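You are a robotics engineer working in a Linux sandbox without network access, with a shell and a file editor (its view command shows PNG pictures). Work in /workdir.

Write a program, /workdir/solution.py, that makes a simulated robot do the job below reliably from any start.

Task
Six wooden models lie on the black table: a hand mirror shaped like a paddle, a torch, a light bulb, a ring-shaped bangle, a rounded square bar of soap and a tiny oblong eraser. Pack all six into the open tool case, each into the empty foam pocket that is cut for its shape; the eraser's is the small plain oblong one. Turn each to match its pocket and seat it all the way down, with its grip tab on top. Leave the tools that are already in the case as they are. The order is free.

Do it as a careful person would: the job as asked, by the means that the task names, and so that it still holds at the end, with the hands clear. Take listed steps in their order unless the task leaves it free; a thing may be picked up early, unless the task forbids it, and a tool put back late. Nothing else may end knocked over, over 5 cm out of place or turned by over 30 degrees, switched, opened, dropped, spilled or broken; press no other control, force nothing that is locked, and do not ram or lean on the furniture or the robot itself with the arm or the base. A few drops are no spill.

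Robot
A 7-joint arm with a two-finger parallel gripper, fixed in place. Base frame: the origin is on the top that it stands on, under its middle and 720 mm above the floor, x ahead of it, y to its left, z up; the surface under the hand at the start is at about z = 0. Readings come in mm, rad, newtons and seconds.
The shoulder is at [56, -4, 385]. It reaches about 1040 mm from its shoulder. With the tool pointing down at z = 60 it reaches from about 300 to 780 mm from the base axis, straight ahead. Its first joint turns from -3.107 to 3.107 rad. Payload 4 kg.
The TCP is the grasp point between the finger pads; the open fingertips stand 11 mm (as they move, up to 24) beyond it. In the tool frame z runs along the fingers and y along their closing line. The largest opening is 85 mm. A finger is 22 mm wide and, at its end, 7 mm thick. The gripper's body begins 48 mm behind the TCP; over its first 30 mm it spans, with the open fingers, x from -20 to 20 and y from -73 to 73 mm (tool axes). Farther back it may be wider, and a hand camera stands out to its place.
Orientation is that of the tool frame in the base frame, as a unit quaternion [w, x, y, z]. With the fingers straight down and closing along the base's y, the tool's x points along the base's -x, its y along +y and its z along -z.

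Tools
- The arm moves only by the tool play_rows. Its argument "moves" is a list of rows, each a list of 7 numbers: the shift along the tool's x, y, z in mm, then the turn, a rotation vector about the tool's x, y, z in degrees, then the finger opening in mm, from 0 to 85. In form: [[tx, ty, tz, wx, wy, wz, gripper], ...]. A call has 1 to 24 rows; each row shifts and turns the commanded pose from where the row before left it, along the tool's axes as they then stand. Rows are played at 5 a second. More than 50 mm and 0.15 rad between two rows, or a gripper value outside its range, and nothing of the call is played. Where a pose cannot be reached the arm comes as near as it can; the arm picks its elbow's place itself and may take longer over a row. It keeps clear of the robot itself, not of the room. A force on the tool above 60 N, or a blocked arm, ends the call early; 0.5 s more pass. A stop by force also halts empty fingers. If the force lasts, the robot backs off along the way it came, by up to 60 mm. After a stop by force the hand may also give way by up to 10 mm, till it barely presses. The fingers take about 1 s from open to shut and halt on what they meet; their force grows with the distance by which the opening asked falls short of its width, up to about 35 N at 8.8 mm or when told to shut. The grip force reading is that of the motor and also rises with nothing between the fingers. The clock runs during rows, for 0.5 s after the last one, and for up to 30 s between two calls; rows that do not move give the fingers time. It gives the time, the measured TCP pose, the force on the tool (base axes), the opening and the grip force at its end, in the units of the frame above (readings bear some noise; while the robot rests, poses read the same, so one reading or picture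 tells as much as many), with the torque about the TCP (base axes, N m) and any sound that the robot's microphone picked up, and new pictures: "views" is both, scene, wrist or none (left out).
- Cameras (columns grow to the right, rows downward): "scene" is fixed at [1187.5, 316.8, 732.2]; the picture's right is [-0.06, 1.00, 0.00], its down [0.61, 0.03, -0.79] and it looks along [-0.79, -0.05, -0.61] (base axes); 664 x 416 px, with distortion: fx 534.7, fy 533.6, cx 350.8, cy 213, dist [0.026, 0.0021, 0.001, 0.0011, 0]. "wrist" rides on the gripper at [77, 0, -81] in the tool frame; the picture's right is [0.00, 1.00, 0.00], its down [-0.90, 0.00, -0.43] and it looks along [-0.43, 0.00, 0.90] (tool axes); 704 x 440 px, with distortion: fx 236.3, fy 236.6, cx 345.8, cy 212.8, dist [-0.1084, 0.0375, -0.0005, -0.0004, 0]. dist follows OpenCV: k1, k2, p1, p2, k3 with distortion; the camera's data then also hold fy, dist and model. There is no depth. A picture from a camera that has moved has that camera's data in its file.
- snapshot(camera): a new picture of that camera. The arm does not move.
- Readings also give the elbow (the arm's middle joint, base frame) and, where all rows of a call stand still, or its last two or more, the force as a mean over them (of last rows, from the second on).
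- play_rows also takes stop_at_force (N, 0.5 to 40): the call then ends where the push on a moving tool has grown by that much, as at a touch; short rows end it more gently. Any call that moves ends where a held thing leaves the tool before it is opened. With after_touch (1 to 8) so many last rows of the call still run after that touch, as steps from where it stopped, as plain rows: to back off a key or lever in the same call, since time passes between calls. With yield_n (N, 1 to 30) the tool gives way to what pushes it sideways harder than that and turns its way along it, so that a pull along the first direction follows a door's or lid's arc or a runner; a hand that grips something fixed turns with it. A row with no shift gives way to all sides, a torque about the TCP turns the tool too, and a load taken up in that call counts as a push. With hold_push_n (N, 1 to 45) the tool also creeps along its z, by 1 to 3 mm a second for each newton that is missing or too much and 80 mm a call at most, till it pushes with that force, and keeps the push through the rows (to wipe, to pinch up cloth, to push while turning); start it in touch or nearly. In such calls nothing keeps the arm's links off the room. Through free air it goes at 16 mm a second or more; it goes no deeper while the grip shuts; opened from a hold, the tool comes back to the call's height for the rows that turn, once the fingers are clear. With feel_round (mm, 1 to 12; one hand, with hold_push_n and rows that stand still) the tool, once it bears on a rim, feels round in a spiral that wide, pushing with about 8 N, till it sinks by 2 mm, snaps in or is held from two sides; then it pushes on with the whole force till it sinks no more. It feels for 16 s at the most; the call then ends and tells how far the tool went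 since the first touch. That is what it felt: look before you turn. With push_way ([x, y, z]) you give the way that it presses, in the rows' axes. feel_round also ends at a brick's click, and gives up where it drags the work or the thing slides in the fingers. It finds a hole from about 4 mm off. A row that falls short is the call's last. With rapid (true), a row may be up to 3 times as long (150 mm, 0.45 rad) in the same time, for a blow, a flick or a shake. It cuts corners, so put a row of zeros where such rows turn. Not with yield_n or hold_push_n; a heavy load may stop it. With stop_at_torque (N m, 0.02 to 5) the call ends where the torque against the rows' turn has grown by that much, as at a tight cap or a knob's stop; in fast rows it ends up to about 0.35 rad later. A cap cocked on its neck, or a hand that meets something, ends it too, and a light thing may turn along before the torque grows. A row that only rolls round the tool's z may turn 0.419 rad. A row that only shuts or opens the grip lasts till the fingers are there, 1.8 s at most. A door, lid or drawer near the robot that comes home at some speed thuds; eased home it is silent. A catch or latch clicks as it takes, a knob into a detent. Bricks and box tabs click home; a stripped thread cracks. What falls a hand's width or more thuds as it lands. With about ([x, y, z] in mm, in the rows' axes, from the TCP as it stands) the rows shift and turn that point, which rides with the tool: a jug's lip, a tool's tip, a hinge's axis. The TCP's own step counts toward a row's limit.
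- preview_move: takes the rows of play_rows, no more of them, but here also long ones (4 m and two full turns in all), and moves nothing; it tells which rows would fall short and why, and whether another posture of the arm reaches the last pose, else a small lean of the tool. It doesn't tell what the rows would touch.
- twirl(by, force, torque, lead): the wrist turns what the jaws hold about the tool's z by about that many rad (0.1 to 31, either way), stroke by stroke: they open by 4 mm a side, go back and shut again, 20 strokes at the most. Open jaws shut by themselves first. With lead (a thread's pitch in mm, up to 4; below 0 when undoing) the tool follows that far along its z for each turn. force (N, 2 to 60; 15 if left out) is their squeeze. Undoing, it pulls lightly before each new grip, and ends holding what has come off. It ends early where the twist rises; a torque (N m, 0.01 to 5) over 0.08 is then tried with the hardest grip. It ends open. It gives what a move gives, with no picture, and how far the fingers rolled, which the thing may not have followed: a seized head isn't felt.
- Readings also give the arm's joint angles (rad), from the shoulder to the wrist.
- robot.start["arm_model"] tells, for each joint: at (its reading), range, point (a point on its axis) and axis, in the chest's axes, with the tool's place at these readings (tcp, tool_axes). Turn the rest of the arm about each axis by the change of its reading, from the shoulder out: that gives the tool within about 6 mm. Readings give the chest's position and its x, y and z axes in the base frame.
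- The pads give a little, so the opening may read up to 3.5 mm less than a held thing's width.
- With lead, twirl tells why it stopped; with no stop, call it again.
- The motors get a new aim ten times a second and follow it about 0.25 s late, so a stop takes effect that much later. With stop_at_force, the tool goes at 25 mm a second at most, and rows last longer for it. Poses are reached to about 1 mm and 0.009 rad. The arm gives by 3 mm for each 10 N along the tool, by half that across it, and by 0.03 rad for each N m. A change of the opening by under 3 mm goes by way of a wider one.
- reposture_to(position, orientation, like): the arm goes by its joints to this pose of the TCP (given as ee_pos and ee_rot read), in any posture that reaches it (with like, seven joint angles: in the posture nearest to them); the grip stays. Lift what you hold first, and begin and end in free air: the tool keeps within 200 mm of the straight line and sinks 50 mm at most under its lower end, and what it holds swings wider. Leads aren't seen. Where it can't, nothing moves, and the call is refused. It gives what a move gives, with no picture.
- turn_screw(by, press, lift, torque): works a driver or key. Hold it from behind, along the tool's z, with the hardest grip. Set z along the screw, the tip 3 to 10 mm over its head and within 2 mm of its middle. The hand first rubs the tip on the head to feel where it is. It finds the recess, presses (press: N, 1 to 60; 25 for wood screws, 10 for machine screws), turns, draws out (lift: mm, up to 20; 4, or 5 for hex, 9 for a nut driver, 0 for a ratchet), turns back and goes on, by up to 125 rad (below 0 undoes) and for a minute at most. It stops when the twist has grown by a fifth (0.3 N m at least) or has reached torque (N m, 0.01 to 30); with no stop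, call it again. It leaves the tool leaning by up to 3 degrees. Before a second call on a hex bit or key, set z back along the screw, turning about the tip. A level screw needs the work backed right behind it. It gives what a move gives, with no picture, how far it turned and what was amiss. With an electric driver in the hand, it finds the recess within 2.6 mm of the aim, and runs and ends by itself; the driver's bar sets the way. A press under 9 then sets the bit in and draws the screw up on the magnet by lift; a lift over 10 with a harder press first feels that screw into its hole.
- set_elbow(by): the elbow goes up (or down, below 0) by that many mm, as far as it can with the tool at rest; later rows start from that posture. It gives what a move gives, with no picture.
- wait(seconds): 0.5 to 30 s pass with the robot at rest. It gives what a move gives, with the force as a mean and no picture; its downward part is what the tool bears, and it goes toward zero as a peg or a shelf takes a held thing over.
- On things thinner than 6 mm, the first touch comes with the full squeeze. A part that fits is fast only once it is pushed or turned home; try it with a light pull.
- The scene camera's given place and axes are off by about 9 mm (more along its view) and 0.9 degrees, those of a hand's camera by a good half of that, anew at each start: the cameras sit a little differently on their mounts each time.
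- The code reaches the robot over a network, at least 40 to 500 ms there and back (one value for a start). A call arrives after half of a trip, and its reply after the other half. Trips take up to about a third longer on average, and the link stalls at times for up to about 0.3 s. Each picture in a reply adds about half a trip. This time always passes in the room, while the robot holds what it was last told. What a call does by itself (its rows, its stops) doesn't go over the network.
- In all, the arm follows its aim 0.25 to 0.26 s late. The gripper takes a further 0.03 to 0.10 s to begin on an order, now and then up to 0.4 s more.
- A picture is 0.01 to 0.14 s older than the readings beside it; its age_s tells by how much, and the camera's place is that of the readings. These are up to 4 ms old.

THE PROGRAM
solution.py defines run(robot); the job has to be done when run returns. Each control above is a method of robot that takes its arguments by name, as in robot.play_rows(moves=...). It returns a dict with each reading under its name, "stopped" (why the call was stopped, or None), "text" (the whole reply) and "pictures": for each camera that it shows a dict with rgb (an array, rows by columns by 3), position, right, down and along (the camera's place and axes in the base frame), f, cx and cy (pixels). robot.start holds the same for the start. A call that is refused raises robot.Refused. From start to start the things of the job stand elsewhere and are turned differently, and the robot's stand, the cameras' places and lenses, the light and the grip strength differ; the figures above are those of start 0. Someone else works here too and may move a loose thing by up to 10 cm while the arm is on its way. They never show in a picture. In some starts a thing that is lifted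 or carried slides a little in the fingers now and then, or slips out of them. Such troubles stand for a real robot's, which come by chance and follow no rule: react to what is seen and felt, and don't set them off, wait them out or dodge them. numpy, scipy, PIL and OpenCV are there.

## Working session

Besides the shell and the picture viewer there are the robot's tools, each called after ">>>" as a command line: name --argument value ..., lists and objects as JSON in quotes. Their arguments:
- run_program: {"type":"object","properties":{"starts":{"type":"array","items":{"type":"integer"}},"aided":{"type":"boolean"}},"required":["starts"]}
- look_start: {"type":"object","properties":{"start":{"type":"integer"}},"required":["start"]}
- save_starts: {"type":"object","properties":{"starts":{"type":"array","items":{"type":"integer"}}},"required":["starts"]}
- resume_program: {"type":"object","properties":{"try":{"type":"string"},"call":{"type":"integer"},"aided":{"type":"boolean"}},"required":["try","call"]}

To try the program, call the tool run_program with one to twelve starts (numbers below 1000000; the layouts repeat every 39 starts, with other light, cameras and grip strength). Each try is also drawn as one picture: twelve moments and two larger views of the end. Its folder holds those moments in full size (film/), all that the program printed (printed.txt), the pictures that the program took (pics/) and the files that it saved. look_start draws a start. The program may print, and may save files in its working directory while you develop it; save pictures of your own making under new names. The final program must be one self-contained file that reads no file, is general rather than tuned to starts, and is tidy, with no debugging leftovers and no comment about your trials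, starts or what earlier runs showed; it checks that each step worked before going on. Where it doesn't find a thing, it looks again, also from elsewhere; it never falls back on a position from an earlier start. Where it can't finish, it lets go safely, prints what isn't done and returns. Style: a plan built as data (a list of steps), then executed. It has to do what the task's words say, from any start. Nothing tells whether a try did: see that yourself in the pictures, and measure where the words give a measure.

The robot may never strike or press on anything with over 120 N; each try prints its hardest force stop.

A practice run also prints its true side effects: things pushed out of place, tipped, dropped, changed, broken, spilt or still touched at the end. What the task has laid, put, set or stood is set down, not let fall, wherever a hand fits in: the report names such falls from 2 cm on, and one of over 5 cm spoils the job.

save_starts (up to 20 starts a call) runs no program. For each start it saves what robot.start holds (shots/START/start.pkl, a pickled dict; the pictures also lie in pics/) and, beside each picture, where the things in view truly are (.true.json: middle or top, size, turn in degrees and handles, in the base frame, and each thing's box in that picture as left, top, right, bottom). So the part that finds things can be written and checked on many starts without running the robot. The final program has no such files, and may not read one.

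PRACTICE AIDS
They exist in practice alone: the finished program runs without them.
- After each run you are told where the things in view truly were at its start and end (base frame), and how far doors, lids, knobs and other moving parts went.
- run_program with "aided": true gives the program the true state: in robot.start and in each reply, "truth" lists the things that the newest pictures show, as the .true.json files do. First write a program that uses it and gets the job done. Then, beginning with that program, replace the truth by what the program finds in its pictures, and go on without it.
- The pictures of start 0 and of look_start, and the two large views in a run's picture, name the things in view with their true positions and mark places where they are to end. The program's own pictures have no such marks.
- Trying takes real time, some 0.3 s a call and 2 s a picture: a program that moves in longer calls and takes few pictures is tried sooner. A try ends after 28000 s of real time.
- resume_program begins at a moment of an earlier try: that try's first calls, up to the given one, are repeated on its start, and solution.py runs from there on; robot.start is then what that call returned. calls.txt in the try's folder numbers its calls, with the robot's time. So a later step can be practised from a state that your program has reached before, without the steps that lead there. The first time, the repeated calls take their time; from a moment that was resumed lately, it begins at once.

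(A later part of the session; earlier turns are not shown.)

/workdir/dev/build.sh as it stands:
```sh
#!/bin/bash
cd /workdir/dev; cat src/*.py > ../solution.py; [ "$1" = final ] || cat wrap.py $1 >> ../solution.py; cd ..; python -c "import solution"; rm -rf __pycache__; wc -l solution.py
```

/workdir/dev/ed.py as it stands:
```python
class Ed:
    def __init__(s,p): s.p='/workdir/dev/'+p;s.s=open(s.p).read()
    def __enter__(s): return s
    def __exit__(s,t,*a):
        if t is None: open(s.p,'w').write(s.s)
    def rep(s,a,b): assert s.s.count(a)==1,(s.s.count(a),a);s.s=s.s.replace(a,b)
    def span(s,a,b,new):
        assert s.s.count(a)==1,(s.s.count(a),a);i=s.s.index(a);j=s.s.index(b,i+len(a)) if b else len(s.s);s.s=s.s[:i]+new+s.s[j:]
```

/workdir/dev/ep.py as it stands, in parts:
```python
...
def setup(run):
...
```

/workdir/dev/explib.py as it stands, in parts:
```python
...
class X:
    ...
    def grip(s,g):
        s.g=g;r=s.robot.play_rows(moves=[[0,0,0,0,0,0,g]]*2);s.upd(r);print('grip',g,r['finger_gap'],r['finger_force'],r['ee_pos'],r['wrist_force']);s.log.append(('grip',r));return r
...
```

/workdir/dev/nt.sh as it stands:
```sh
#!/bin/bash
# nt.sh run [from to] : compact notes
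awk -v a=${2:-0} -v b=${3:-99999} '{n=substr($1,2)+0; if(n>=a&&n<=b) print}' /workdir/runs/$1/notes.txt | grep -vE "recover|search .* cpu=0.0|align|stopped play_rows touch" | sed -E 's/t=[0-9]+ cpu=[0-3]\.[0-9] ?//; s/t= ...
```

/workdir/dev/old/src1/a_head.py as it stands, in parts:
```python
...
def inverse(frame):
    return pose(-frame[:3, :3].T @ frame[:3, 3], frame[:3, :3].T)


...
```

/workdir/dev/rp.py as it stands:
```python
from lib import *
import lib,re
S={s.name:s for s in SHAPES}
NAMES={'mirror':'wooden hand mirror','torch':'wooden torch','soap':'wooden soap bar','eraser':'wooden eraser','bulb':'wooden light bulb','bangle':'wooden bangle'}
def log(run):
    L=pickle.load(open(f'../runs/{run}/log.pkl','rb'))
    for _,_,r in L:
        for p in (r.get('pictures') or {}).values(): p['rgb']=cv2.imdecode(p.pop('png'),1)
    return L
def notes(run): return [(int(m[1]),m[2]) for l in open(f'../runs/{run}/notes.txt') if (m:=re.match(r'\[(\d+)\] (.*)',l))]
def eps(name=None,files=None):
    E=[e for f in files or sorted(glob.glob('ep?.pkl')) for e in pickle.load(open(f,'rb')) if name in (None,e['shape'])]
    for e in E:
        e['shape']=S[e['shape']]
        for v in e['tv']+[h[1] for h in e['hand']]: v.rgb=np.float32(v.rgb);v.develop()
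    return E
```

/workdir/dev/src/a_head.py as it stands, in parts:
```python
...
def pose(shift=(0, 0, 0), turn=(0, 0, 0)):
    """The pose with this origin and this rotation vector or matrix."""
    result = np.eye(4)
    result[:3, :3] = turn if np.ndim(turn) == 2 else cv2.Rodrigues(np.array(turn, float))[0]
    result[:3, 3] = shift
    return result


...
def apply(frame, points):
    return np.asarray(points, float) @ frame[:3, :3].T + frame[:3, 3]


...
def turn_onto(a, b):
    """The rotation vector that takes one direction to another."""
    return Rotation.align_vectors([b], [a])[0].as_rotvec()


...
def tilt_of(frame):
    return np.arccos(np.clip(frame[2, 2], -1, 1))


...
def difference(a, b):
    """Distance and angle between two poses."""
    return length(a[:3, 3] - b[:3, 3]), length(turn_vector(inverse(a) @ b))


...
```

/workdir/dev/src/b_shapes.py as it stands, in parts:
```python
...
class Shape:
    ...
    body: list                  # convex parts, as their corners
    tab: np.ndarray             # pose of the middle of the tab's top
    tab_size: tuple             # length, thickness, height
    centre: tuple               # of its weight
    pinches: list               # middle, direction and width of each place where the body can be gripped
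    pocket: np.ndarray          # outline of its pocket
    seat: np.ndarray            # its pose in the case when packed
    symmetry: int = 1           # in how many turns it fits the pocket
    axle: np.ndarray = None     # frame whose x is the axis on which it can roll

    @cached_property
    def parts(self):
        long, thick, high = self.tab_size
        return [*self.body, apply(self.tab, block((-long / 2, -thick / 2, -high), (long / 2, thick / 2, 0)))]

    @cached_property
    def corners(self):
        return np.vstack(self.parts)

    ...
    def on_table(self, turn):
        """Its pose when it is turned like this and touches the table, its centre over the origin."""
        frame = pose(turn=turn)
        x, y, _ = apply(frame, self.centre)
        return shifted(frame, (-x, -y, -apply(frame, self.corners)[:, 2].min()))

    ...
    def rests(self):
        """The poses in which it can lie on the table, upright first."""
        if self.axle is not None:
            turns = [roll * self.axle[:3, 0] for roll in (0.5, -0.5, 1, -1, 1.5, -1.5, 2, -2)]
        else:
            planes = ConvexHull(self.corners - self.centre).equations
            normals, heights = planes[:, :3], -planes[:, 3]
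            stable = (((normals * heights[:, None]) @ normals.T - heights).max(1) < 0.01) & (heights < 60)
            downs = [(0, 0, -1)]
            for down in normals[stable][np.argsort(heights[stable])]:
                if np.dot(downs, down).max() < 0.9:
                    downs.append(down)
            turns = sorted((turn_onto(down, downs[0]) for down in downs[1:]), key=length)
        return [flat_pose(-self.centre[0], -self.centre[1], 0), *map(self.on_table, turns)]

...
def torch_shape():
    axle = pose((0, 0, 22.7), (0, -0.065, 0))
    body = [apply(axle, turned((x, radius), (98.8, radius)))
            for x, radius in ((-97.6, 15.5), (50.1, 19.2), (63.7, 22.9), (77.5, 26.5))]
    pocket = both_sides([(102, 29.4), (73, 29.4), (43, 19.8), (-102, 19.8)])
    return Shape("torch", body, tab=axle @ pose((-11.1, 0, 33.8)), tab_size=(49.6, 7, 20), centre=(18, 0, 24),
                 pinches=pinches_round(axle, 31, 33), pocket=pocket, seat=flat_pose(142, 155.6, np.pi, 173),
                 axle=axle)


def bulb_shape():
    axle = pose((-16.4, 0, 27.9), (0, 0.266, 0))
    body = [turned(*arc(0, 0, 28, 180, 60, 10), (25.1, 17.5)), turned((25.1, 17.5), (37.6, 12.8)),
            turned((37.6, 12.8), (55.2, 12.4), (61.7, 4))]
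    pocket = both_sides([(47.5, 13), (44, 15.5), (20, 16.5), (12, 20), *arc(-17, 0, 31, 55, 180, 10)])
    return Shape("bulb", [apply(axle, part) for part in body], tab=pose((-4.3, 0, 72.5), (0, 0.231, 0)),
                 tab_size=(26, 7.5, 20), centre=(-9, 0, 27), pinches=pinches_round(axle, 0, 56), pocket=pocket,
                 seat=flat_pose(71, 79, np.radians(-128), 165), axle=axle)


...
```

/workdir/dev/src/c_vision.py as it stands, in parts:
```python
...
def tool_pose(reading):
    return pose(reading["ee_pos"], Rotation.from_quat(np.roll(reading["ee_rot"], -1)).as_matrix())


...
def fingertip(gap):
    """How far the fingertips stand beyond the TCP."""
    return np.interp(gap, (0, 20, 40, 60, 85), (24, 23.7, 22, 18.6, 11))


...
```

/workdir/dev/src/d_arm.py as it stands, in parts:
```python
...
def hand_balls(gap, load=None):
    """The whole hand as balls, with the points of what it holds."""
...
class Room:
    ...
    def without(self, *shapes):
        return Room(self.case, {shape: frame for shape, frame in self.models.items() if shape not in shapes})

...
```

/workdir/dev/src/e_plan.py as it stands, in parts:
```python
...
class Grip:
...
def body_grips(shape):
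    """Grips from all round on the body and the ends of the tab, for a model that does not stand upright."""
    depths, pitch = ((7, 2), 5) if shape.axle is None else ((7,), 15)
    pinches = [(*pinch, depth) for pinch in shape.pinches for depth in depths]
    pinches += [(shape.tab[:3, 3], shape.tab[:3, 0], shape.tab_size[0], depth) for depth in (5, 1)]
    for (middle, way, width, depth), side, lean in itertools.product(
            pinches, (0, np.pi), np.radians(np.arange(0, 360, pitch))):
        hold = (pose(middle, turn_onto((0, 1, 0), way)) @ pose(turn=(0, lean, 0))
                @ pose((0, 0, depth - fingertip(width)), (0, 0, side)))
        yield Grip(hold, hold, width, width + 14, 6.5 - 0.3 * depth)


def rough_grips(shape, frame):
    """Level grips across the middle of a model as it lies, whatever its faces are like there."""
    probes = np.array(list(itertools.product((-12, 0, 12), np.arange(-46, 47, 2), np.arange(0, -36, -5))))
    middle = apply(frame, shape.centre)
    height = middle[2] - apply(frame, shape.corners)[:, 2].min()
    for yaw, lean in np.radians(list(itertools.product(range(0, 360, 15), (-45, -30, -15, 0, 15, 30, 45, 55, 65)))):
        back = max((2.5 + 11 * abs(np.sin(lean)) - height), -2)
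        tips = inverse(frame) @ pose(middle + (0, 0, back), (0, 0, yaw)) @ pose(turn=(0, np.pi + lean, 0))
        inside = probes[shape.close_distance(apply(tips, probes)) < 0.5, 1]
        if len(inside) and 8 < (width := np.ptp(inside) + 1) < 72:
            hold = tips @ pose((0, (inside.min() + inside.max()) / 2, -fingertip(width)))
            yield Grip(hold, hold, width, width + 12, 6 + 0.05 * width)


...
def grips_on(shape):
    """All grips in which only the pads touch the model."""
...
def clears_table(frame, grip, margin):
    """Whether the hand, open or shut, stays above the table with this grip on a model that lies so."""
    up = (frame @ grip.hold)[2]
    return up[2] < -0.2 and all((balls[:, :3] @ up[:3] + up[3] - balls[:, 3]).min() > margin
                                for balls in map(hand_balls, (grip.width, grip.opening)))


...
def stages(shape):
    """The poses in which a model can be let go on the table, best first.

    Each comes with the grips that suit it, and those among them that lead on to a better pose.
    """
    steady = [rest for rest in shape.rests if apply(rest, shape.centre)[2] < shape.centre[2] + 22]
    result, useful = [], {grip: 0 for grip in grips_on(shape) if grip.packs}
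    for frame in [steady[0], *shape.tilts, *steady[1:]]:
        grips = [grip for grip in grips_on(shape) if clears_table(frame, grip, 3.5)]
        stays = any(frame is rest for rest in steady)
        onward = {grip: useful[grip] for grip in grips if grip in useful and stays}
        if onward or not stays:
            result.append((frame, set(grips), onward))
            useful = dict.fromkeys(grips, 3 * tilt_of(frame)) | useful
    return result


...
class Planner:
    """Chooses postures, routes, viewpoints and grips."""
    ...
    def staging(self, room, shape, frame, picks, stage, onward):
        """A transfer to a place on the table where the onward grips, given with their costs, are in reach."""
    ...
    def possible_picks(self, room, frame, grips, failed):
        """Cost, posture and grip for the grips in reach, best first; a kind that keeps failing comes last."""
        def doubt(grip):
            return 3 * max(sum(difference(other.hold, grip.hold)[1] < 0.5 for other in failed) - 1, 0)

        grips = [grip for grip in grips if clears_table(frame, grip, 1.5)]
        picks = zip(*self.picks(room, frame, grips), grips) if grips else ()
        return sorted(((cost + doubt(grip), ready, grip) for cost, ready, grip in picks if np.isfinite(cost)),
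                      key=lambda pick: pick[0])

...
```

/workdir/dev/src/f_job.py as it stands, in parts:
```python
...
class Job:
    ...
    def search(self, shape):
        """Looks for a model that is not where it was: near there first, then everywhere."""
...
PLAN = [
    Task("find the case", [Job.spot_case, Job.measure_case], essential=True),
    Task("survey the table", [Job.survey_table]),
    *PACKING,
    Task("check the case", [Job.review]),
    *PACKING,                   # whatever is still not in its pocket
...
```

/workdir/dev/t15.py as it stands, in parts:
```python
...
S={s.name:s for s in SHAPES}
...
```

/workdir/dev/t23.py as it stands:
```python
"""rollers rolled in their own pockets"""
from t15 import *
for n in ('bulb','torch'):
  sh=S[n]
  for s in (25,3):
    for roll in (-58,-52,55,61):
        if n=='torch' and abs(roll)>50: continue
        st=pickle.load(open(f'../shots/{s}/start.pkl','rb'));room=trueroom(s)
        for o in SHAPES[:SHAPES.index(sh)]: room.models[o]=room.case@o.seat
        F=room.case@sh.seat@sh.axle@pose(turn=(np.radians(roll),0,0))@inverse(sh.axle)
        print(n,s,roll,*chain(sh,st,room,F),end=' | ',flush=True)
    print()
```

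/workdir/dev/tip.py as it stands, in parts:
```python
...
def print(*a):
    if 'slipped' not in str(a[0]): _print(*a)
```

```bash
cd /workdir/dev; export OMP_NUM_THREADS=1 OPENBLAS_NUM_THREADS=1; cat > e1.py <<'E'
from ed import Ed
with Ed('src/b_shapes.py') as e:
    e.rep('''    axle: np.ndarray = None     # frame whose x is the axis on which it can roll
''','''    axle: np.ndarray = None     # frame whose x is the axis on which it can roll
    rolls: tuple = ()           # turns about that axis at which it comes to rest
''')
    e.rep('''[roll * self.axle[:3, 0] for roll in (0.5, -0.5, 1, -1, 1.5, -1.5, 2, -2)]''','''[side * roll * self.axle[:3, 0] for roll in self.rolls for side in (1, -1)]''')
    e.rep('''np.pi, 173),
                 axle=axle)''','''np.pi, 173),
                 axle=axle, rolls=(0.35, 2))''')
    e.rep('''165), axle=axle)''','''165), axle=axle, rolls=(0.5, 1, 1.5, 2))''')
with Ed('src/e_plan.py') as e:
    e.rep('''            return 3 * max(sum(difference(other.hold, grip.hold)[1] < 0.5 for other in failed) - 1, 0)
''','''            alike = sum(np.trace(other.hold[:3, :3].T @ grip.hold[:3, :3]) > 1 + 2 * np.cos(0.5) for other in failed)
            return 3 * max(alike - 1, 0)
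''')
E
python e1.py; python t15.py torch 0-16 > o1.txt & python cs.py torch; wait; cat o1.txt; ./nt.sh 012_start42 60 240 | grep -v " ml " | cut -c1-170; ./nt.sh 012_start39 28 37 | cut -c1-170
```

```text
9 9.3
   torch 0 s5 [221. 497.] table t117 y65 w33>117 w33>117 w33>117 w33>117 w33>117 LOOP
   torch 2 s16 [ 25. 629.] table t117 y129 w33>117 w33>117 w33>117 w33>117 w33>117 LOOP
   torch 3 s8 [-27. 589.] table t117 y-96 w33>117 w33>117 w33>117 w33>117 w33>117 LOOP
   torch 4 s20 [ 50. 661.] table t117 y-55 w33>117 w33>117 w33>117 w33>117 w33>117 LOOP
   torch 6 s14 [121. 483.] table t117 y124 w33>117 w33>117 w33>117 w33>117 w33>117 LOOP
   torch 7 s1 [119. 661.] table t117 y89 w33>117 w33>117 w33>117 w33>117 w33>117 LOOP
   torch 8 s9 [107. 437.] table t117 y69 w33>117 w33>117 w33>117 w33>117 w33>117 LOOP
   torch 9 s20 [107. 539.] table t117 y-138 w33>117 w33>117 w33>117 w33>117 w33>117 LOOP
   torch 10 s19 [ 96. 606.] table t117 y-101 w33>117 w33>117 w33>117 w33>117 w33>117 LOOP
   torch 13 s4 [-118.  662.] table t117 y-83 w33>117 w33>117 w33>117 w33>117 w33>117 LOOP
   torch 14 s16 [155. 301.] table t117 y171 NOGRIP
   torch 15 s15 [-89. 461.] table t117 y96 w33>117 w33>117 w33>117 w33>117 w33>117 LOOP
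torch [12  1  3] 7.4s
[65] inspect bulb [0.1 0.1 -0.3] yaw 0.6 tilt 3.3/2 true [205 336 38] z [-1 78]
[65] grip bulb w=8 lean=-0 goal=[71 79 165] tilt=0 
[70] approach bulb [0.1 0 -0.2] yaw 0.7 tilt 3.3/2 true [205 336 38] z [-1 78]
[72] grasp bulb (6.9 33.4 [0.4 1.1 0.1])
[75] stopped reposture_to the held thing left the tool; the commanded pose is now the measured one F [-0.1 -0.7 -0.9] gap 0
[81] search bulb 
[94] inspect bulb [0.6 -0.4 0.9] yaw 0.3 tilt 109.7/110 true [318 350 18] z [-37 72]
[94] grip bulb w=56 lean=7 goal=[-304 665 22] tilt=82 
[104] approach bulb [0.5 -0.3 0.7] yaw 0 tilt 110/110 true [318 350 18] z [-37 72]
[106] grasp bulb (54.1 33.6 [-1 -0.4 2.3])
[107] stopped play_rows stopped in row 7: the held thing left the tool; the commanded pose is now the measured one F [0 0.5 -1] gap 0
[107] SETBACK lift it slipped out of the fingers
[113] search bulb 
[122] inspect bulb [0.8 -1.1 0.7] yaw 0.5 tilt 110.3/110 true [305 344 18] z [-37 72]
[122] grip bulb w=56 lean=7 goal=[-304 665 22] tilt=82 
[127] approach bulb [0.7 -0.9 0.4] yaw 0.3 tilt 110.3/110 true [305 344 18] z [-37 72]
[129] grasp bulb (53.6 33 [-0.1 0.2 3.6])
[142] lower  ([0.7 -1.3 -0.3 -0.2 -0.2 -0.1] [-0.5 -0.3 0.5])
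[144] confirm bulb ('[-1.5 -3.9 -7.7] yaw -8.2 tilt 82.4/81 true [227 523 34] z [-11 79]' 'seat' [0.7 -1.3 -0.3 -0.2 -0.2 -0.1] 0.26)
[156] inspect bulb cpu=4.5 [-0.1 -0.1 0.4] yaw -0.6 tilt 92.5/93 true [232 522 22] z [-20 64]
[156] grip bulb w=26 lean=50 goal=[71 79 165] tilt=0 
[161] approach bulb [-0.2 -0.3 0.8] yaw -0.2 tilt 90.8/93 true [232 522 22] z [-20 64]
[163] grasp bulb (26.7 34.2 [-0.8 -0.1 -0.3])
[174] lower  ([-0.9 0.3 -1.6 0.1 0.1 -0.1] [0.5 -0.1 1])
[181] confirm bulb ('[0.3 -0.2 -0.4] yaw 0.4 tilt 2.7/2 true [570 -72 203] z [163 242]' 'seat' [-0.6 -2.1 -1.2 -2.7 0.6 1] 0.8)
[188] inspect torch [0.5 -0.5 -0.8] yaw 0.2 tilt 0.6/0 true [574 374 29] z [0 58]
[188] grip torch w=50 lean=-0 goal=[142 156 173] tilt=0 
[194] approach torch [0.4 -0.6 -0.9] yaw 0.2 tilt 0.4/0 true [574 374 29] z [0 58]
[196] grasp torch (50.2 33.2 [-0.2 0.5 0.3])
[208] lower  ([0.3 0.3 -1.1 -0 -0.1 0.2] [0.9 -0.3 0.9])
[216] confirm torch ('[-0.3 0.4 -0.2] yaw 0.5 tilt 0.4/0 true [642 5 201] z [172 230]' 'seat' [0.7 -0.4 -0.9 -0.7 0.1 0] 0.87)
[223] inspect mirror [0.1 -1 0.1] yaw 0.3 tilt 0.1/0 true [708 185 18] z [0 36]
[223] grip mirror w=7 lean=30 twist=0.6 esc=[-0 50 45] goal=[43 502 2] tilt=0 
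[227] approach mirror [0.3 -0.9 0.1] yaw 0.3 tilt 0.2/0 true [708 185 18] z [0 36]
[229] grasp mirror (6.9 33.9 [0.2 0.4 2.5])
[233] SETBACK lift it has slid in the fingers
[30] REFUSED reposture_to it found no way there; nothing moved
[32] REFUSED reposture_to it found no way there; nothing moved
[33] REFUSED reposture_to it found no way there; nothing moved
[35] REFUSED reposture_to it found no way there; nothing moved
[37] survey_table  cpu=18.6 []
```

```bash
cd /workdir/dev; export OMP_NUM_THREADS=1 OPENBLAS_NUM_THREADS=1; cat > e1.py <<'E'
from ed import Ed
with Ed('src/e_plan.py') as e:
    e.span('    depths, pitch = ((7, 2), 5)','def rough_grips','''    depths, pitch = ((7, 2), 5) if shape.axle is None else ((7,), 15)
    ends = [(apply(shape.tab, (0, 0, -below)), shape.tab[:3, 0], shape.tab_size[0]) for below in (0, 4)]
    for (middle, way, width), depth, lean in [*itertools.product(shape.pinches, depths, range(0, 360, pitch)),
                                              *itertools.product(ends, (3, 0.5), range(0, 360, 5))]:
        for side in (0, np.pi):
            hold = (pose(middle, turn_onto((0, 1, 0), way)) @ pose(turn=(0, np.radians(lean), 0))
                    @ pose((0, 0, depth - fingertip(width)), (0, 0, side)))
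            yield Grip(hold, hold, width, width + 14, 6.5 - 0.3 * depth)


''')
E
python e1.py; cat > t22.py <<'E'
from t15 import *
sh=S['torch']
print([(round(np.degrees(tilt_of(f))),len(g),len(o)) for f,g,o in stages(sh)])
for roll in (2,2.05):
  F=sh.on_table(roll*sh.axle[:3,0]);G=sh.on_table(.35*sh.axle[:3,0])
  for g in grips_on(sh):
    if g.width>40 and clears_table(F,g,0) and clears_table(G,g,3.5):
        b=hand_balls(g.width);print(roll,round(180-np.degrees(tilt_of(F@g.hold))),round(180-np.degrees(tilt_of(G@g.hold))),round(g.cost,1),(apply(F@g.hold,b[:,:3])[:,2]-b[:,3]).min().round(1),end=' | ')
  print()
E
python t22.py;  python t15.py torch 0-8 > o1.txt & python t15.py torch 8-16; wait; cat o1.txt
```

```text
[(0, 618, 60), (20, 600, 556), (20, 602, 554), (114, 92, 1)]
2 24 71 6.3 1.6 | 2 29 66 6.3 0.9 | 2 33 61 6.3 0.2 | 2 33 61 6.3 0.2 | 2 24 71 5.6 0.9 | 2 29 66 5.6 0.3 | 2 24 71 6.3 3.2 | 2 29 66 6.3 2.5 | 2 33 61 6.3 1.9 | 2 38 56 6.3 1.2 | 2 38 56 6.3 1.2 | 2 43 51 6.3 0.5 | 2 43 51 6.3 0.5 | 
2.05 26 71 6.3 1.5 | 2.05 31 66 6.3 0.9 | 2.05 36 61 6.3 0.2 | 
   torch 14 s16 [155. 301.] table t117 y171 NOGRIP
torch [1 1 3 3] 10.4s
   torch 6 s14 [121. 483.] table t117 y124 w33>117 w33>117 w33>117 w33>117 w33>117 LOOP
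torch [1 0 4 2 1] 6.0s
```

```bash
cd /workdir/dev; for d in ../runs/0*; do grep -E "choose_grip (torch|bulb)|inspect (torch|bulb)|confirm (torch|bulb)" $d/notes.txt 2>/dev/null | python -c "
import sys,re
L=sys.stdin.read().split('\n')
for i,l in enumerate(L):
    m=re.search(r'choose_grip (\w+).* (w=\d+ lean=\S+).* tilt=(\d+)',l)
    if m and int(m[3])>5:
        print('$d'[8:],m[1],m[2],'goal',m[3],[ (x.split()[1][0],re.search(r'tilt ([\d./]+)',x)[1]) for x in [L[i-1]]+L[i+1:i+3] if re.search(r'tilt ([\d./]+)',x)])
"; done
```

```text
007_start1 bulb w=56 lean=9 goal 82 [('i', '109.0/110'), ('c', '82.2/81'), ('i', '135.3/72')]
007_start1 bulb w=56 lean=9 goal 82 [('i', '135.3/72'), ('c', '82.1/1'), ('i', '2.3/2')]
007_start2 bulb w=56 lean=-7 goal 82 [('i', '114.4/74'), ('c', '82.2/89'), ('i', '91.9/93')]
007_start2 torch w=31 lean=-3 goal 86 [('i', '114.2/117'), ('i', '115.2/117')]
007_start2 torch w=31 lean=6 goal 86 [('i', '115.2/117'), ('i', '112.7/117')]
007_start2 torch w=31 lean=-3 goal 86 [('i', '112.7/117'), ('i', '115.3/117')]
007_start2 torch w=31 lean=-3 goal 86 [('i', '115.3/117'), ('i', '115.4/117')]
007_start2 torch w=31 lean=-3 goal 86 [('i', '115.4/117'), ('i', '115.7/117')]
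007_start2 torch w=31 lean=-3 goal 86 [('i', '115.7/117'), ('i', '115.0/117')]
007_start2 torch w=31 lean=-3 goal 86 [('i', '115.0/117'), ('i', '92.1/93')]
007_start2 torch w=31 lean=-3 goal 86 [('i', '113.6/117'), ('i', '115.4/117')]
007_start2 torch w=31 lean=-3 goal 86 [('i', '115.4/117'), ('i', '115.3/117')]
007_start2 torch w=31 lean=-3 goal 86 [('i', '115.3/117'), ('i', '115.2/117')]
007_start2 torch w=31 lean=-3 goal 86 [('i', '115.2/117'), ('i', '115.5/117')]
007_start2 torch w=31 lean=-3 goal 86 [('i', '115.5/117'), ('i', '115.6/117')]
007_start2 torch w=31 lean=-3 goal 86 [('i', '115.6/117'), ('i', '115.3/117')]
007_start2 torch w=31 lean=-3 goal 86 [('i', '115.3/117'), ('i', '115.5/117')]
007_start2 torch w=31 lean=-3 goal 86 [('i', '115.5/117')]
011_start20 bulb w=57 lean=39 goal 93 [('i', '93.2/93'), ('c', '92.7/91'), ('i', '92.3/93')]
011_start20 bulb w=56 lean=-2 goal 82 [('i', '92.3/93'), ('i', '109.7/110')]
011_start20 bulb w=56 lean=-2 goal 82 [('i', '109.7/110'), ('c', '80.8/81'), ('i', '73.0/72')]
011_start23 bulb w=56 lean=7 goal 82 [('i', '85.4/84'), ('c', '82.1/83'), ('i', '97.3/97')]
011_start25 bulb w=57 lean=-43 goal 109 [('i', '109.2/110'), ('c', '109.2/110'), ('i', '110.9/110')]
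011_start25 bulb w=56 lean=-7 goal 82 [('i', '110.9/110'), ('c', '82.6/87'), ('i', '93.7/93')]
012_start20 torch w=33 lean=-20 goal 116 [('i', '112.5/117'), ('c', '114.0/119'), ('i', '113.4/117')]
012_start20 torch w=50 lean=86 goal 30 [('i', '113.4/117'), ('c', '28.4/32'), ('i', '113.7/117')]
012_start20 torch w=50 lean=86 goal 30 [('i', '113.7/117'), ('i', '20.9/20')]
012_start42 bulb w=56 lean=7 goal 82 [('i', '109.7/110'), ('i', '110.3/110')]
012_start42 bulb w=56 lean=7 goal 82 [('i', '110.3/110'), ('c', '82.4/81'), ('i', '92.5/93')]
```

```bash
cd /workdir/dev; export OMP_NUM_THREADS=1 OPENBLAS_NUM_THREADS=1; cat > e1.py <<'E'
from ed import Ed
with Ed('src/e_plan.py') as e:
    e.rep('''        onward = {grip: useful[grip] for grip in grips if grip in useful and stays}
''','''        onward = {grip: cost for grip, cost in useful.items() if stays and clears_table(frame, grip, 1)}
''')
    e.rep('clears_table(frame, grip, 1.5)','clears_table(frame, grip, 0.5)')
    e.rep('for below in (0, 4)]','for below in (0, 5)]')
E
python e1.py; python t22.py;  python t15.py torch 0-14 > o1.txt & python t15.py bulb 0-14; wait; cat o1.txt; python t23.py
cat > roll.py <<'E'

# ======================================================================= development: rollers let go on their sides
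_transfers=Planner.transfers;_DONE=set()
def transfers(self,room,shape,failed=()):
    if shape not in _DONE:
        frame,r=room.models[shape],room.without(shape);side=(-1)**int(frame[0,3]);stage=shape.on_table(side*(1.25 if shape.name=='torch' else 1.85)*shape.axle[:3,0])
        picks=[p for p in self.possible_picks(r,frame,grips_on(shape),failed) if clears_table(stage,p[2],3.5)]
        t=self.staging(r,shape,frame,picks,stage,{})
        if t: _DONE.add(shape);yield t
    yield from _transfers(self,room,shape,failed)
Planner.transfers=transfers
PLAN[:]=PLAN[:4]
E
./build.sh roll.py
```

```text
[(0, 618, 60), (20, 599, 567), (20, 601, 563), (114, 92, 7), (114, 94, 9)]
2 24 71 6.3 1.6 | 2 29 66 6.3 0.9 | 2 33 61 6.3 0.2 | 2 33 61 6.3 0.2 | 2 24 71 5.6 1.3 | 2 29 66 5.6 0.8 | 2 33 61 5.6 0.2 | 2 24 71 6.3 3.6 | 2 29 66 6.3 2.9 | 2 33 61 6.3 2.3 | 2 38 56 6.3 1.6 | 2 38 56 6.3 1.6 | 2 43 51 6.3 0.9 | 2 43 51 6.3 0.9 | 2 48 46 6.3 0.3 | 
2.05 26 71 6.3 2.0 | 2.05 31 66 6.3 1.3 | 2.05 36 61 6.3 0.6 | 
   bulb 6 s12 [-303.  341.] table t92 y103 NOVIEW
bulb [1 8 4 1] 5.4s
torch [0 1 6 6 1] 6.9s
bulb 25 -58 w26>0 ok | bulb 25 -52 ok | bulb 25 55 w26>0 ok | bulb 25 61 NOGRIP | 
bulb 3 -58 w26>0 ok | bulb 3 -52 ok | bulb 3 55 w26>0 ok | bulb 3 61 NOGRIP | 


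1855 solution.py
```

>>> run_program --starts '[45,49,50,47]' --aided true

```text
start 45: the program ran to its end; ended at 416 s after 163 calls; force stops 0; side effects: none; picture: runs/013_start45/film.png
truly, at the start (base frame, mm): wooden hand mirror middle [443.0, 461.0, 18.0], turned 177.0 degrees; mirror pocket top [494.0, -147.0, 189.0], turned 0.0 degrees; wooden bangle middle [122.0, 460.0, 16.0], turned -103.0 degrees; bangle pocket top [486.0, -52.0, 191.0], turned 60.0 degrees; wooden eraser middle [165.0, 359.0, 16.0], turned 64.0 degrees; eraser pocket top [404.0, -97.0, 193.0], turned -90.0 degrees; wooden soap bar middle [538.0, 576.0, 20.0], turned 70.0 degrees; soap pocket top [580.0, -51.0, 185.0], turned -90.0 degrees; wooden light bulb middle [230.0, 569.0, 38.0], turned 21.0 degrees; bulb pocket top [571.0, 29.0, 165.0], turned -128.0 degrees; wooden torch middle [680.0, 597.0, 29.0], turned 57.0 degrees; torch pocket top [642.0, 106.0, 173.0], turned 180.0 degrees; wooden screwdriver middle [376.0, 105.0, 205.0], turned 180.0 degrees; large wooden spanner middle [388.0, 32.0, 211.0], turned 1.0 degrees; near case latch middle [333.0, 226.0, 168.0], turned to 176.0 degrees (shut 0.0, open 176.0); far case latch middle [693.0, 226.0, 168.0], turned to 176.0 degrees (shut 0.0, open 176.0)
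truly, at the end (base frame, mm): wooden hand mirror middle [443.0, 461.0, 18.0], turned 177.0 degrees; mirror pocket top [494.0, -147.0, 189.0], turned 0.0 degrees; wooden bangle middle [122.0, 460.0, 16.0], turned -103.0 degrees; bangle pocket top [486.0, -52.0, 191.0], turned 60.0 degrees; eraser pocket top [404.0, -97.0, 193.0], turned -90.0 degrees; wooden soap bar middle [538.0, 576.0, 20.0], turned 70.0 degrees; soap pocket top [580.0, -51.0, 185.0], turned -90.0 degrees; wooden light bulb middle [571.0, 28.0, 203.0], turned -128.0 degrees; wooden torch middle [641.0, 108.0, 201.0], turned 180.0 degrees; torch pocket top [642.0, 106.0, 173.0], turned 180.0 degrees; far case latch middle [693.0, 226.0, 168.0], turned to 176.0 degrees (shut 0.0, open 176.0); wooden screwdriver middle [376.0, 105.0, 205.0], turned 180.0 degrees; large wooden spanner middle [388.0, 32.0, 211.0], turned 1.0 degrees; wooden pen middle [748.0, -30.0, 212.0], turned -90.0 degrees; tool case middle [513.0, -27.0, 135.0], turned -90.0 degrees; large wooden claw hammer middle [698.0, -61.0, 210.0], turned -90.0 degrees
truly, parts that move: near case latch turns from 0 (shut) to 176 (open) degrees: 176 at the start, 176 to 176 on the way, 176 at the end; far case latch turns from 0 (shut) to 176 (open) degrees: 176 at the start, 176 to 176 on the way, 176 at the end; near stay arm turns from -4 (shut) to 175 (open) degrees: -0 at the start, -0 to -0 on the way, -0 at the end
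Not packed: mirror, soap, bangle, eraser.

start 49: the program ran to its end; ended at 604 s after 208 calls; force stops 0; side effects: torch on the floor; torch was dropped, not set down; picture: runs/013_start49/film.png
truly, at the start (base frame, mm): wooden hand mirror middle [603.0, -687.0, 18.0], turned 9.0 degrees; mirror pocket top [54.0, -494.0, 189.0], turned -90.0 degrees; wooden bangle middle [502.0, 80.0, 16.0], turned 159.0 degrees; bangle pocket top [148.0, -486.0, 191.0], turned -30.0 degrees; wooden eraser middle [791.0, -351.0, 16.0], turned -80.0 degrees; eraser pocket top [103.0, -404.0, 193.0], turned 180.0 degrees; wooden soap bar middle [884.0, -303.0, 20.0], turned 31.0 degrees; soap pocket top [149.0, -580.0, 185.0], turned 180.0 degrees; wooden light bulb middle [542.0, -288.0, 38.0], turned -68.0 degrees; bulb pocket top [229.0, -571.0, 165.0], turned 142.0 degrees; wooden torch middle [825.0, -530.0, 29.0], turned 165.0 degrees; torch pocket top [306.0, -642.0, 173.0], turned 90.0 degrees; near stay link middle [-66.0, -192.0, 357.0], turned to -0.0 degrees (shut 0.0, open 178.0); perfume bottle cap middle [59.0, -307.0, 197.0], turned 0.0 degrees; wooden perfume bottle middle [96.0, -307.0, 209.0], turned 2.0 degrees; near stay arm middle [56.0, -188.0, 262.0], turned to -0.0 degrees (shut -4.0, open 175.0)
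truly, at the end (base frame, mm): wooden hand mirror middle [603.0, -687.0, 18.0], turned 9.0 degrees; mirror pocket top [54.0, -494.0, 189.0], turned -90.0 degrees; wooden bangle middle [502.0, 80.0, 16.0], turned 159.0 degrees; bangle pocket top [148.0, -486.0, 191.0], turned -30.0 degrees; wooden eraser middle [791.0, -351.0, 16.0], turned -80.0 degrees; eraser pocket top [103.0, -404.0, 193.0], turned 180.0 degrees; wooden soap bar middle [884.0, -303.0, 20.0], turned 31.0 degrees; soap pocket top [149.0, -580.0, 185.0], turned 180.0 degrees; wooden light bulb middle [229.0, -574.0, 203.0], turned 142.0 degrees; torch pocket top [306.0, -642.0, 173.0], turned 90.0 degrees; far case latch middle [426.0, -693.0, 168.0], turned to 176.0 degrees (shut 0.0, open 176.0); near case latch middle [426.0, -333.0, 168.0], turned to 176.0 degrees (shut 0.0, open 176.0); wooden screwdriver middle [305.0, -376.0, 205.0], turned 90.0 degrees; large wooden spanner middle [232.0, -388.0, 211.0], turned -89.0 degrees; sunglasses middle [500.0, -958.0, 329.0], turned 178.0 degrees; tool case middle [173.0, -513.0, 135.0], turned 180.0 degrees
truly, parts that move: near stay link turns from 0 (shut) to 178 (open) degrees: -0 at the start, -0 to -0 on the way, -0 at the end; near stay arm turns from -4 (shut) to 175 (open) degrees: -0 at the start, -0 to -0 on the way, -0 at the end; near case latch turns from 0 (shut) to 176 (open) degrees: 176 at the start, 176 to 176 on the way, 176 at the end; far case latch turns from 0 (shut) to 176 (open) degrees: 176 at the start, 176 to 176 on the way, 176 at the end; tool case lid turns from 0 (shut) to 94 (open) degrees: 93.9 at the start, 93.9 to 93.9 on the way, 93.9 at the end
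pack the torch: it slipped out of the fingers
pack the torch: it slipped out of the fingers
pack the torch: it is nowhere to be seen
Not packed: torch, mirror, soap, bangle, eraser.

start 50: the program ran to its end; ended at 405 s after 153 calls; force stops 0; side effects: none; picture: runs/013_start50/film.png
truly, at the start (base frame, mm): wooden hand mirror middle [222.0, 315.0, 18.0], turned -43.0 degrees; mirror pocket top [306.0, 746.0, 189.0], turned 180.0 degrees; wooden bangle middle [798.0, 309.0, 16.0], turned -20.0 degrees; bangle pocket top [314.0, 652.0, 191.0], turned -120.0 degrees; wooden eraser middle [500.0, 338.0, 16.0], turned -91.0 degrees; eraser pocket top [396.0, 697.0, 193.0], turned 90.0 degrees; wooden soap bar middle [521.0, 134.0, 20.0], turned -87.0 degrees; soap pocket top [220.0, 651.0, 185.0], turned 90.0 degrees; wooden light bulb middle [564.0, 26.0, 38.0], turned -21.0 degrees; bulb pocket top [229.0, 571.0, 165.0], turned 52.0 degrees; wooden torch middle [384.0, -99.0, 29.0], turned -75.0 degrees; torch pocket top [158.0, 494.0, 173.0], turned 0.0 degrees; sunglasses middle [-158.0, 300.0, 329.0], turned 88.0 degrees; far case latch middle [107.0, 374.0, 168.0], turned to 176.0 degrees (shut 0.0, open 176.0); red sunglasses left temple middle [-233.0, 233.0, 334.0], turned to -0.0 degrees (shut 88.0, open 0.0); wooden pen middle [52.0, 630.0, 212.0], turned 90.0 degrees
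truly, at the end (base frame, mm): wooden hand mirror middle [222.0, 315.0, 18.0], turned -43.0 degrees; mirror pocket top [306.0, 746.0, 189.0], turned 180.0 degrees; wooden bangle middle [798.0, 309.0, 16.0], turned -20.0 degrees; bangle pocket top [314.0, 652.0, 191.0], turned -120.0 degrees; wooden eraser middle [500.0, 338.0, 16.0], turned -91.0 degrees; eraser pocket top [396.0, 697.0, 193.0], turned 90.0 degrees; wooden soap bar middle [521.0, 134.0, 20.0], turned -87.0 degrees; soap pocket top [220.0, 651.0, 185.0], turned 90.0 degrees; wooden light bulb middle [228.0, 573.0, 203.0], turned 51.0 degrees; wooden torch middle [158.0, 494.0, 201.0], turned 0.0 degrees; torch pocket top [158.0, 494.0, 173.0], turned 0.0 degrees; wooden screwdriver middle [424.0, 495.0, 205.0], turned 0.0 degrees; far case latch middle [107.0, 374.0, 168.0], turned to 176.0 degrees (shut 0.0, open 176.0); large wooden spanner middle [412.0, 568.0, 211.0], turned -179.0 degrees; tool case middle [287.0, 627.0, 135.0], turned 90.0 degrees; wooden pen middle [52.0, 630.0, 212.0], turned 90.0 degrees
truly, parts that move: far case latch turns from 0 (shut) to 176 (open) degrees: 176 at the start, 176 to 176 on the way, 176 at the end; red sunglasses left temple turns from 88 (shut) to 0 (open) degrees: -0 at the start, -0 to -0 on the way, -0 at the end; near case latch turns from 0 (shut) to 176 (open) degrees: 176 at the start, 176 to 176 on the way, 176 at the end; near stay arm turns from -4 (shut) to 175 (open) degrees: -0 at the start, -0 to -0 on the way, -0 at the end
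Not packed: mirror, soap, bangle, eraser.

start 47: the program ran to its end; ended at 497 s after 193 calls; force stops 0; side effects: none; picture: runs/013_start47/film.png
truly, at the start (base frame, mm): wooden hand mirror middle [659.0, 367.0, 18.0], turned -67.0 degrees; mirror pocket top [877.0, -179.0, 189.0], turned 45.0 degrees; wooden bangle middle [138.0, -269.0, 16.0], turned 46.0 degrees; bangle pocket top [805.0, -117.0, 191.0], turned 105.0 degrees; wooden eraser middle [235.0, 248.0, 16.0], turned -145.0 degrees; eraser pocket top [778.0, -207.0, 193.0], turned -45.0 degrees; wooden soap bar middle [346.0, -54.0, 20.0], turned -165.0 degrees; soap pocket top [870.0, -50.0, 185.0], turned -45.0 degrees; wooden light bulb middle [429.0, 2.0, 38.0], turned -45.0 degrees; bulb pocket top [807.0, 0.0, 165.0], turned -83.0 degrees; wooden torch middle [298.0, 477.0, 29.0], turned -92.0 degrees; torch pocket top [803.0, 104.0, 173.0], turned -135.0 degrees; near case latch middle [500.0, -29.0, 168.0], turned to 176.0 degrees (shut 0.0, open 176.0); wooden screwdriver middle [616.0, -84.0, 205.0], turned -135.0 degrees; large wooden spanner middle [676.0, -128.0, 211.0], turned 46.0 degrees; wooden perfume bottle middle [714.0, -281.0, 209.0], turned 137.0 degrees
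truly, at the end (base frame, mm): wooden hand mirror middle [659.0, 367.0, 18.0], turned -67.0 degrees; mirror pocket top [877.0, -179.0, 189.0], turned 45.0 degrees; wooden bangle middle [138.0, -269.0, 16.0], turned 46.0 degrees; bangle pocket top [805.0, -117.0, 191.0], turned 105.0 degrees; wooden eraser middle [235.0, 248.0, 16.0], turned -145.0 degrees; eraser pocket top [778.0, -207.0, 193.0], turned -45.0 degrees; soap pocket top [870.0, -50.0, 185.0], turned -45.0 degrees; wooden light bulb middle [807.0, 1.0, 203.0], turned -83.0 degrees; bulb pocket top [807.0, 0.0, 165.0], turned -83.0 degrees; wooden torch middle [803.0, 104.0, 201.0], turned -135.0 degrees; torch pocket top [803.0, 104.0, 173.0], turned -135.0 degrees; far case latch middle [755.0, 226.0, 168.0], turned to 176.0 degrees (shut 0.0, open 176.0); wooden screwdriver middle [616.0, -84.0, 205.0], turned -135.0 degrees; wooden pen middle [974.0, 83.0, 212.0], turned -45.0 degrees; large wooden spanner middle [676.0, -128.0, 211.0], turned 46.0 degrees; tool case middle [806.0, -81.0, 135.0], turned -45.0 degrees
truly, parts that move: near case latch turns from 0 (shut) to 176 (open) degrees: 176 at the start, 176 to 176 on the way, 176 at the end; far case latch turns from 0 (shut) to 176 (open) degrees: 176 at the start, 176 to 176 on the way, 176 at the end; near stay arm turns from -4 (shut) to 175 (open) degrees: -0 at the start, -0 to -0 on the way, -0 at the end; red sunglasses left temple turns from 88 (shut) to 0 (open) degrees: -0 at the start, -0 to -0 on the way, -0 at the end; red sunglasses right temple turns from 88 (shut) to 0 (open) degrees: 0 at the start, 0 to 0 on the way, 0 at the end
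pack the torch: it has been moved
Not packed: mirror, soap, bangle, eraser.
```

```bash
cd /workdir/dev; for s in 45 49 50 47; do echo == $s; ./nt.sh 013_start$s | grep -E "inspect|grip |SETBACK|left|confirm.*z \[1" | sed -E 's/ true .*//; s/goal=\[[^]]*\]//' | cut -c1-110; done
```

```text
== 45
[40] inspect bulb [0 0.4 -0.5] yaw -0 tilt 2.6/2
[40] grip bulb w=8 lean=5  tilt=0 
[65] confirm bulb ('[0.9 0.7 0] yaw 0.2 tilt 2.8/2
[71] inspect torch [-0.2 -0.6 -0.5] yaw 0.2 tilt 0.2/0
[71] grip torch w=7 lean=30  tilt=0 
[99] inspect torch [-0.1 -0.3 -1.2] yaw -0.2 tilt 0.1/0
[99] grip torch w=50 lean=-15  tilt=71 
[133] inspect torch cpu=18.3 [-0.4 0.6 0] yaw -0 tilt 79.2/80
[133] grip torch w=50 lean=-25  tilt=0 
[163] confirm torch ('[0.8 0 -0.3] yaw 0.1 tilt 0.5/0
== 49
[31] inspect bulb [0.5 -0.2 -0.3] yaw -0.5 tilt 2.5/2
[31] grip bulb w=8 lean=-0  tilt=0 
[55] confirm bulb ('[0.4 0.3 0.8] yaw 0.3 tilt 2.6/2
[62] inspect torch [-0.3 0 -0.2] yaw 0.4 tilt 0.7/0
[62] grip torch w=7 lean=50  tilt=0 
[89] inspect torch [-0.8 -0.9 -0.1] yaw 0.5 tilt 0.8/0
[89] grip torch w=50 lean=-15  tilt=71 
[104] stopped reposture_to the held thing left the tool; the commanded pose is now the measured one F [0.6 -0.
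[120] inspect torch [0.1 -1.1 0.7] yaw -0.2 tilt 99.8/100
[120] grip torch w=50 lean=60  tilt=0 
[133] stopped reposture_to the held thing left the tool; the commanded pose is now the measured one F [0.7 -0.
[208] SETBACK search it is nowhere to be seen
== 50
[32] inspect bulb [-0.1 -0.3 0.2] yaw -0.8 tilt 2.2/2
[32] grip bulb w=8 lean=10  tilt=0 
[54] confirm bulb ('[-0.4 -0.3 0.3] yaw 0.4 tilt 3.5/2
[63] inspect torch [0.2 1 -0.6] yaw 0.4 tilt 0.7/0
[63] grip torch w=50 lean=25  tilt=72 
[97] inspect torch [0.5 -0.1 1] yaw -0.4 tilt 97/100
[97] grip torch w=50 lean=55  tilt=0 
[128] inspect torch [-0.1 0.3 -0.4] yaw 0 tilt 0.7/0
[128] grip torch w=50 lean=-0  tilt=0 
[153] confirm torch ('[0.1 -0.1 0.5] yaw -0.2 tilt 0.6/0
== 47
[37] inspect bulb [0.2 -0.2 0.8] yaw 0.8 tilt 2.3/2
[37] grip bulb w=8 lean=-25  tilt=0 
[61] inspect bulb [0.7 0.4 0.6] yaw 0.6 tilt 2.1/2
[61] grip bulb cpu=12.9 w=26 lean=15  tilt=0 
[85] confirm bulb ('[0.1 0.8 0.6] yaw 1.3 tilt 2.6/2
[91] inspect torch [0.2 -0.4 -0.7] yaw -0.4 tilt 0.6/0
[91] grip torch w=50 lean=25  tilt=72 
[123] inspect torch [-0.6 0 1.9] yaw -0.3 tilt 96.9/100
[123] grip torch w=50 lean=55  tilt=0 
[153] inspect torch [0.4 0.3 -0.4] yaw 0.1 tilt 0.9/0
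[153] grip torch w=7 lean=-25  tilt=0 
[158] SETBACK approach it has been moved
[164] inspect torch [0.7 0.4 -0.9] yaw -0.2 tilt 0.8/0
[164] grip torch w=7 lean=-20  tilt=0 
[193] confirm torch ('[0.5 0.8 1] yaw -0 tilt 0.3/0
```

```bash
cd /workdir/dev; ./nt.sh 013_start49 88 140 | cut -c1-220; grep -E "^\[(89|120)\] choose" ../runs/013_start49/notes.txt; cat > t22.py <<'E'
from ep import *
L,N,m0,cam,case=setup('013_start49')
for i in [*range(98,105),*range(127,135)]:
    n,k,r=L[i]
    if 'ee_pos' in r: print(i,n[:6],round(r['time_s'],1),np.round(r['ee_pos']),apply(inverse(case),r['ee_pos']).round(),tool_pose(r)[:3,2].round(1),np.round(k.get('position',[])),np.round(r['joint angles'],1),r['finger_gap'])
E
python t22.py
```

```text
[89] inspect torch [-0.8 -0.9 -0.1] yaw 0.5 tilt 0.8/0 true [639 -154 29] z [0 58]
[89] grip torch w=50 lean=-15 goal=[-332 474 15] tilt=71 
[96] approach torch [-0.7 -1 -0.3] yaw 0.4 tilt 0.9/0 true [639 -154 29] z [0 58]
[98] grasp torch (49.8 38.9 [0.6 0.6 0.6])
[100] ml  ([0.2 0.3 -0.2 -0.2 0 0] '[0.1 -0.3 0.6] yaw 0.3 tilt 1/0 true [639 -156 73] z [44 102]' 49.8 '0.78/0.9')
[104] SOUND heard: thud
[104] stopped reposture_to the held thing left the tool; the commanded pose is now the measured one F [0.6 -0.3 0.2] gap 0
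[112] search torch 
[120] inspect torch [0.1 -1.1 0.7] yaw -0.2 tilt 99.8/100 true [701 -89 20] z [-18 58]
[120] grip torch w=50 lean=60 goal=[-369 496 1] tilt=0 
[125] approach torch [0.1 -1 1.3] yaw -0.3 tilt 93.8/100 true [701 -89 20] z [-18 58]
[127] grasp torch (49.9 38.7 [0.2 -0.2 -0.4])
[129] ml  ([0.5 0.1 -0.4 -0.1 0 -0.2] '[0.2 -0.7 1.5] yaw -0.2 tilt 93.8/100 true [701 -89 65] z [27 103]' 49.9 '0.48/0.5')
[133] SOUND heard: thud thud
[133] stopped reposture_to the held thing left the tool; the commanded pose is now the measured one F [0.7 -0.5 -0.6] gap 0.3
[133] QERR [-0.03 -0.23 -0 -0.02 0.63 0.36 0.08]
[89] choose_grip torch t=239 cpu=1.3 w=50 lean=-15 twist=0.0 esc=[0.0, 0.0, 45.0] goal=[-332.0, 474.0, 15.0] tilt=71 ready=[-0.2, 1.3, 0.0, 0.6, 0.1, 1.5, 0.7] hover=[0.2, 1.1, 0.0, 2.0, -1.3, -1.0, -0.0]
[120] choose_grip torch t=327 cpu=2.0 w=50 lean=60 twist=0.0 esc=[0.0, 0.0, 45.0] goal=[-369.0, 496.0, 1.0] tilt=0 ready=[0.3, 1.0, 0.0, 1.7, 1.4, 0.7, 0.6] hover=[0.3, 1.1, 0.0, 1.7, -1.5, -1.0, 0.4]
98 play_r 265.4 [ 650. -165.   63.] [-334.  501.   64.] [-0.3 -0.1 -1. ] [] [-0.2  1.3  0.   0.7  0.1  1.4  0.7] 49.8
99 play_r 267.7 [ 650. -166.  108.] [-334.  501.  109.] [-0.3 -0.1 -1. ] [] [-0.2  1.2  0.   0.7  0.1  1.4  0.7] 49.8
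100 play_r 268.9 [ 650. -166.  108.] [-334.  501.  109.] [-0.3 -0.1 -1. ] [] [-0.2  1.2  0.   0.7  0.1  1.4  0.7] 49.8
101 repost 273.7 [741. 111. 274.] [-610.  593.  275.] [ 0.2  0.2 -1. ] [741. 110. 274.] [ 0.1  0.9  0.1  1.  -0.3  1.1  0.2] 49.8
102 repost 276.9 [807. 152. 256.] [-651.  659.  257.] [ 0.6  0.2 -0.8] [807. 152. 256.] [ 0.2  0.8  0.1  1.3 -0.6  0.4  0.1] 49.8
103 repost 280.1 [795.  57. 244.] [-556.  646.  246.] [ 0.8 -0.1 -0.6] [796.  57. 245.] [ 0.2  0.8  0.1  1.6 -0.9 -0.3  0. ] 49.8
104 repost 284.0 [ 656. -103.  266.] [-396.  506.  267.] [ 0.6 -0.7 -0.4] [ 656. -103.  266.] [ 0.3  0.8  0.   2.  -1.3 -1.  -0. ] 0.0
127 play_r 346.7 [673. -68.  34.] [-431.  525.   35.] [ 0.3 -0.5 -0.8] [] [ 0.1  1.1 -0.   1.6  1.4  0.6  0.7] 49.9
128 play_r 349.0 [674. -68.  79.] [-431.  525.   80.] [ 0.3 -0.5 -0.8] [] [ 0.1  1.  -0.1  1.6  1.3  0.6  0.9] 49.9
129 play_r 350.2 [673. -68.  78.] [-431.  525.   80.] [ 0.3 -0.5 -0.8] [] [ 0.1  1.  -0.1  1.6  1.3  0.6  0.9] 49.9
130 repost 354.0 [725.  46. 215.] [-545.  576.  217.] [ 0.5 -0.1 -0.8] [725.  46. 215.] [ 0.1  0.7 -0.1  1.6  0.8  0.3  0.8] 49.9
131 repost 356.4 [766. 133. 436.] [-632.  617.  437.] [ 0.8  0.2 -0.6] [766. 133. 436.] [ 0.1  0.5 -0.1  1.6  0.4  0.1  0.7] 49.9
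132 repost 359.6 [814. 142. 347.] [-641.  666.  348.] [ 0.9  0.1 -0.5] [814. 142. 348.] [ 0.2  0.7 -0.   1.6 -0.3 -0.3  0.6] 48.4
133 repost 360.7 [814. 142. 348.] [-641.  665.  350.] [ 0.9  0.1 -0.5] [803.  31. 225.] [ 0.2  0.7 -0.   1.6 -0.3 -0.3  0.6] 0.3
134 play_r 363.0 [814. 142. 348.] [-641.  665.  350.] [ 0.9  0.1 -0.5] [] [ 0.2  0.7 -0.   1.6 -0.3 -0.3  0.6] 84.7
```

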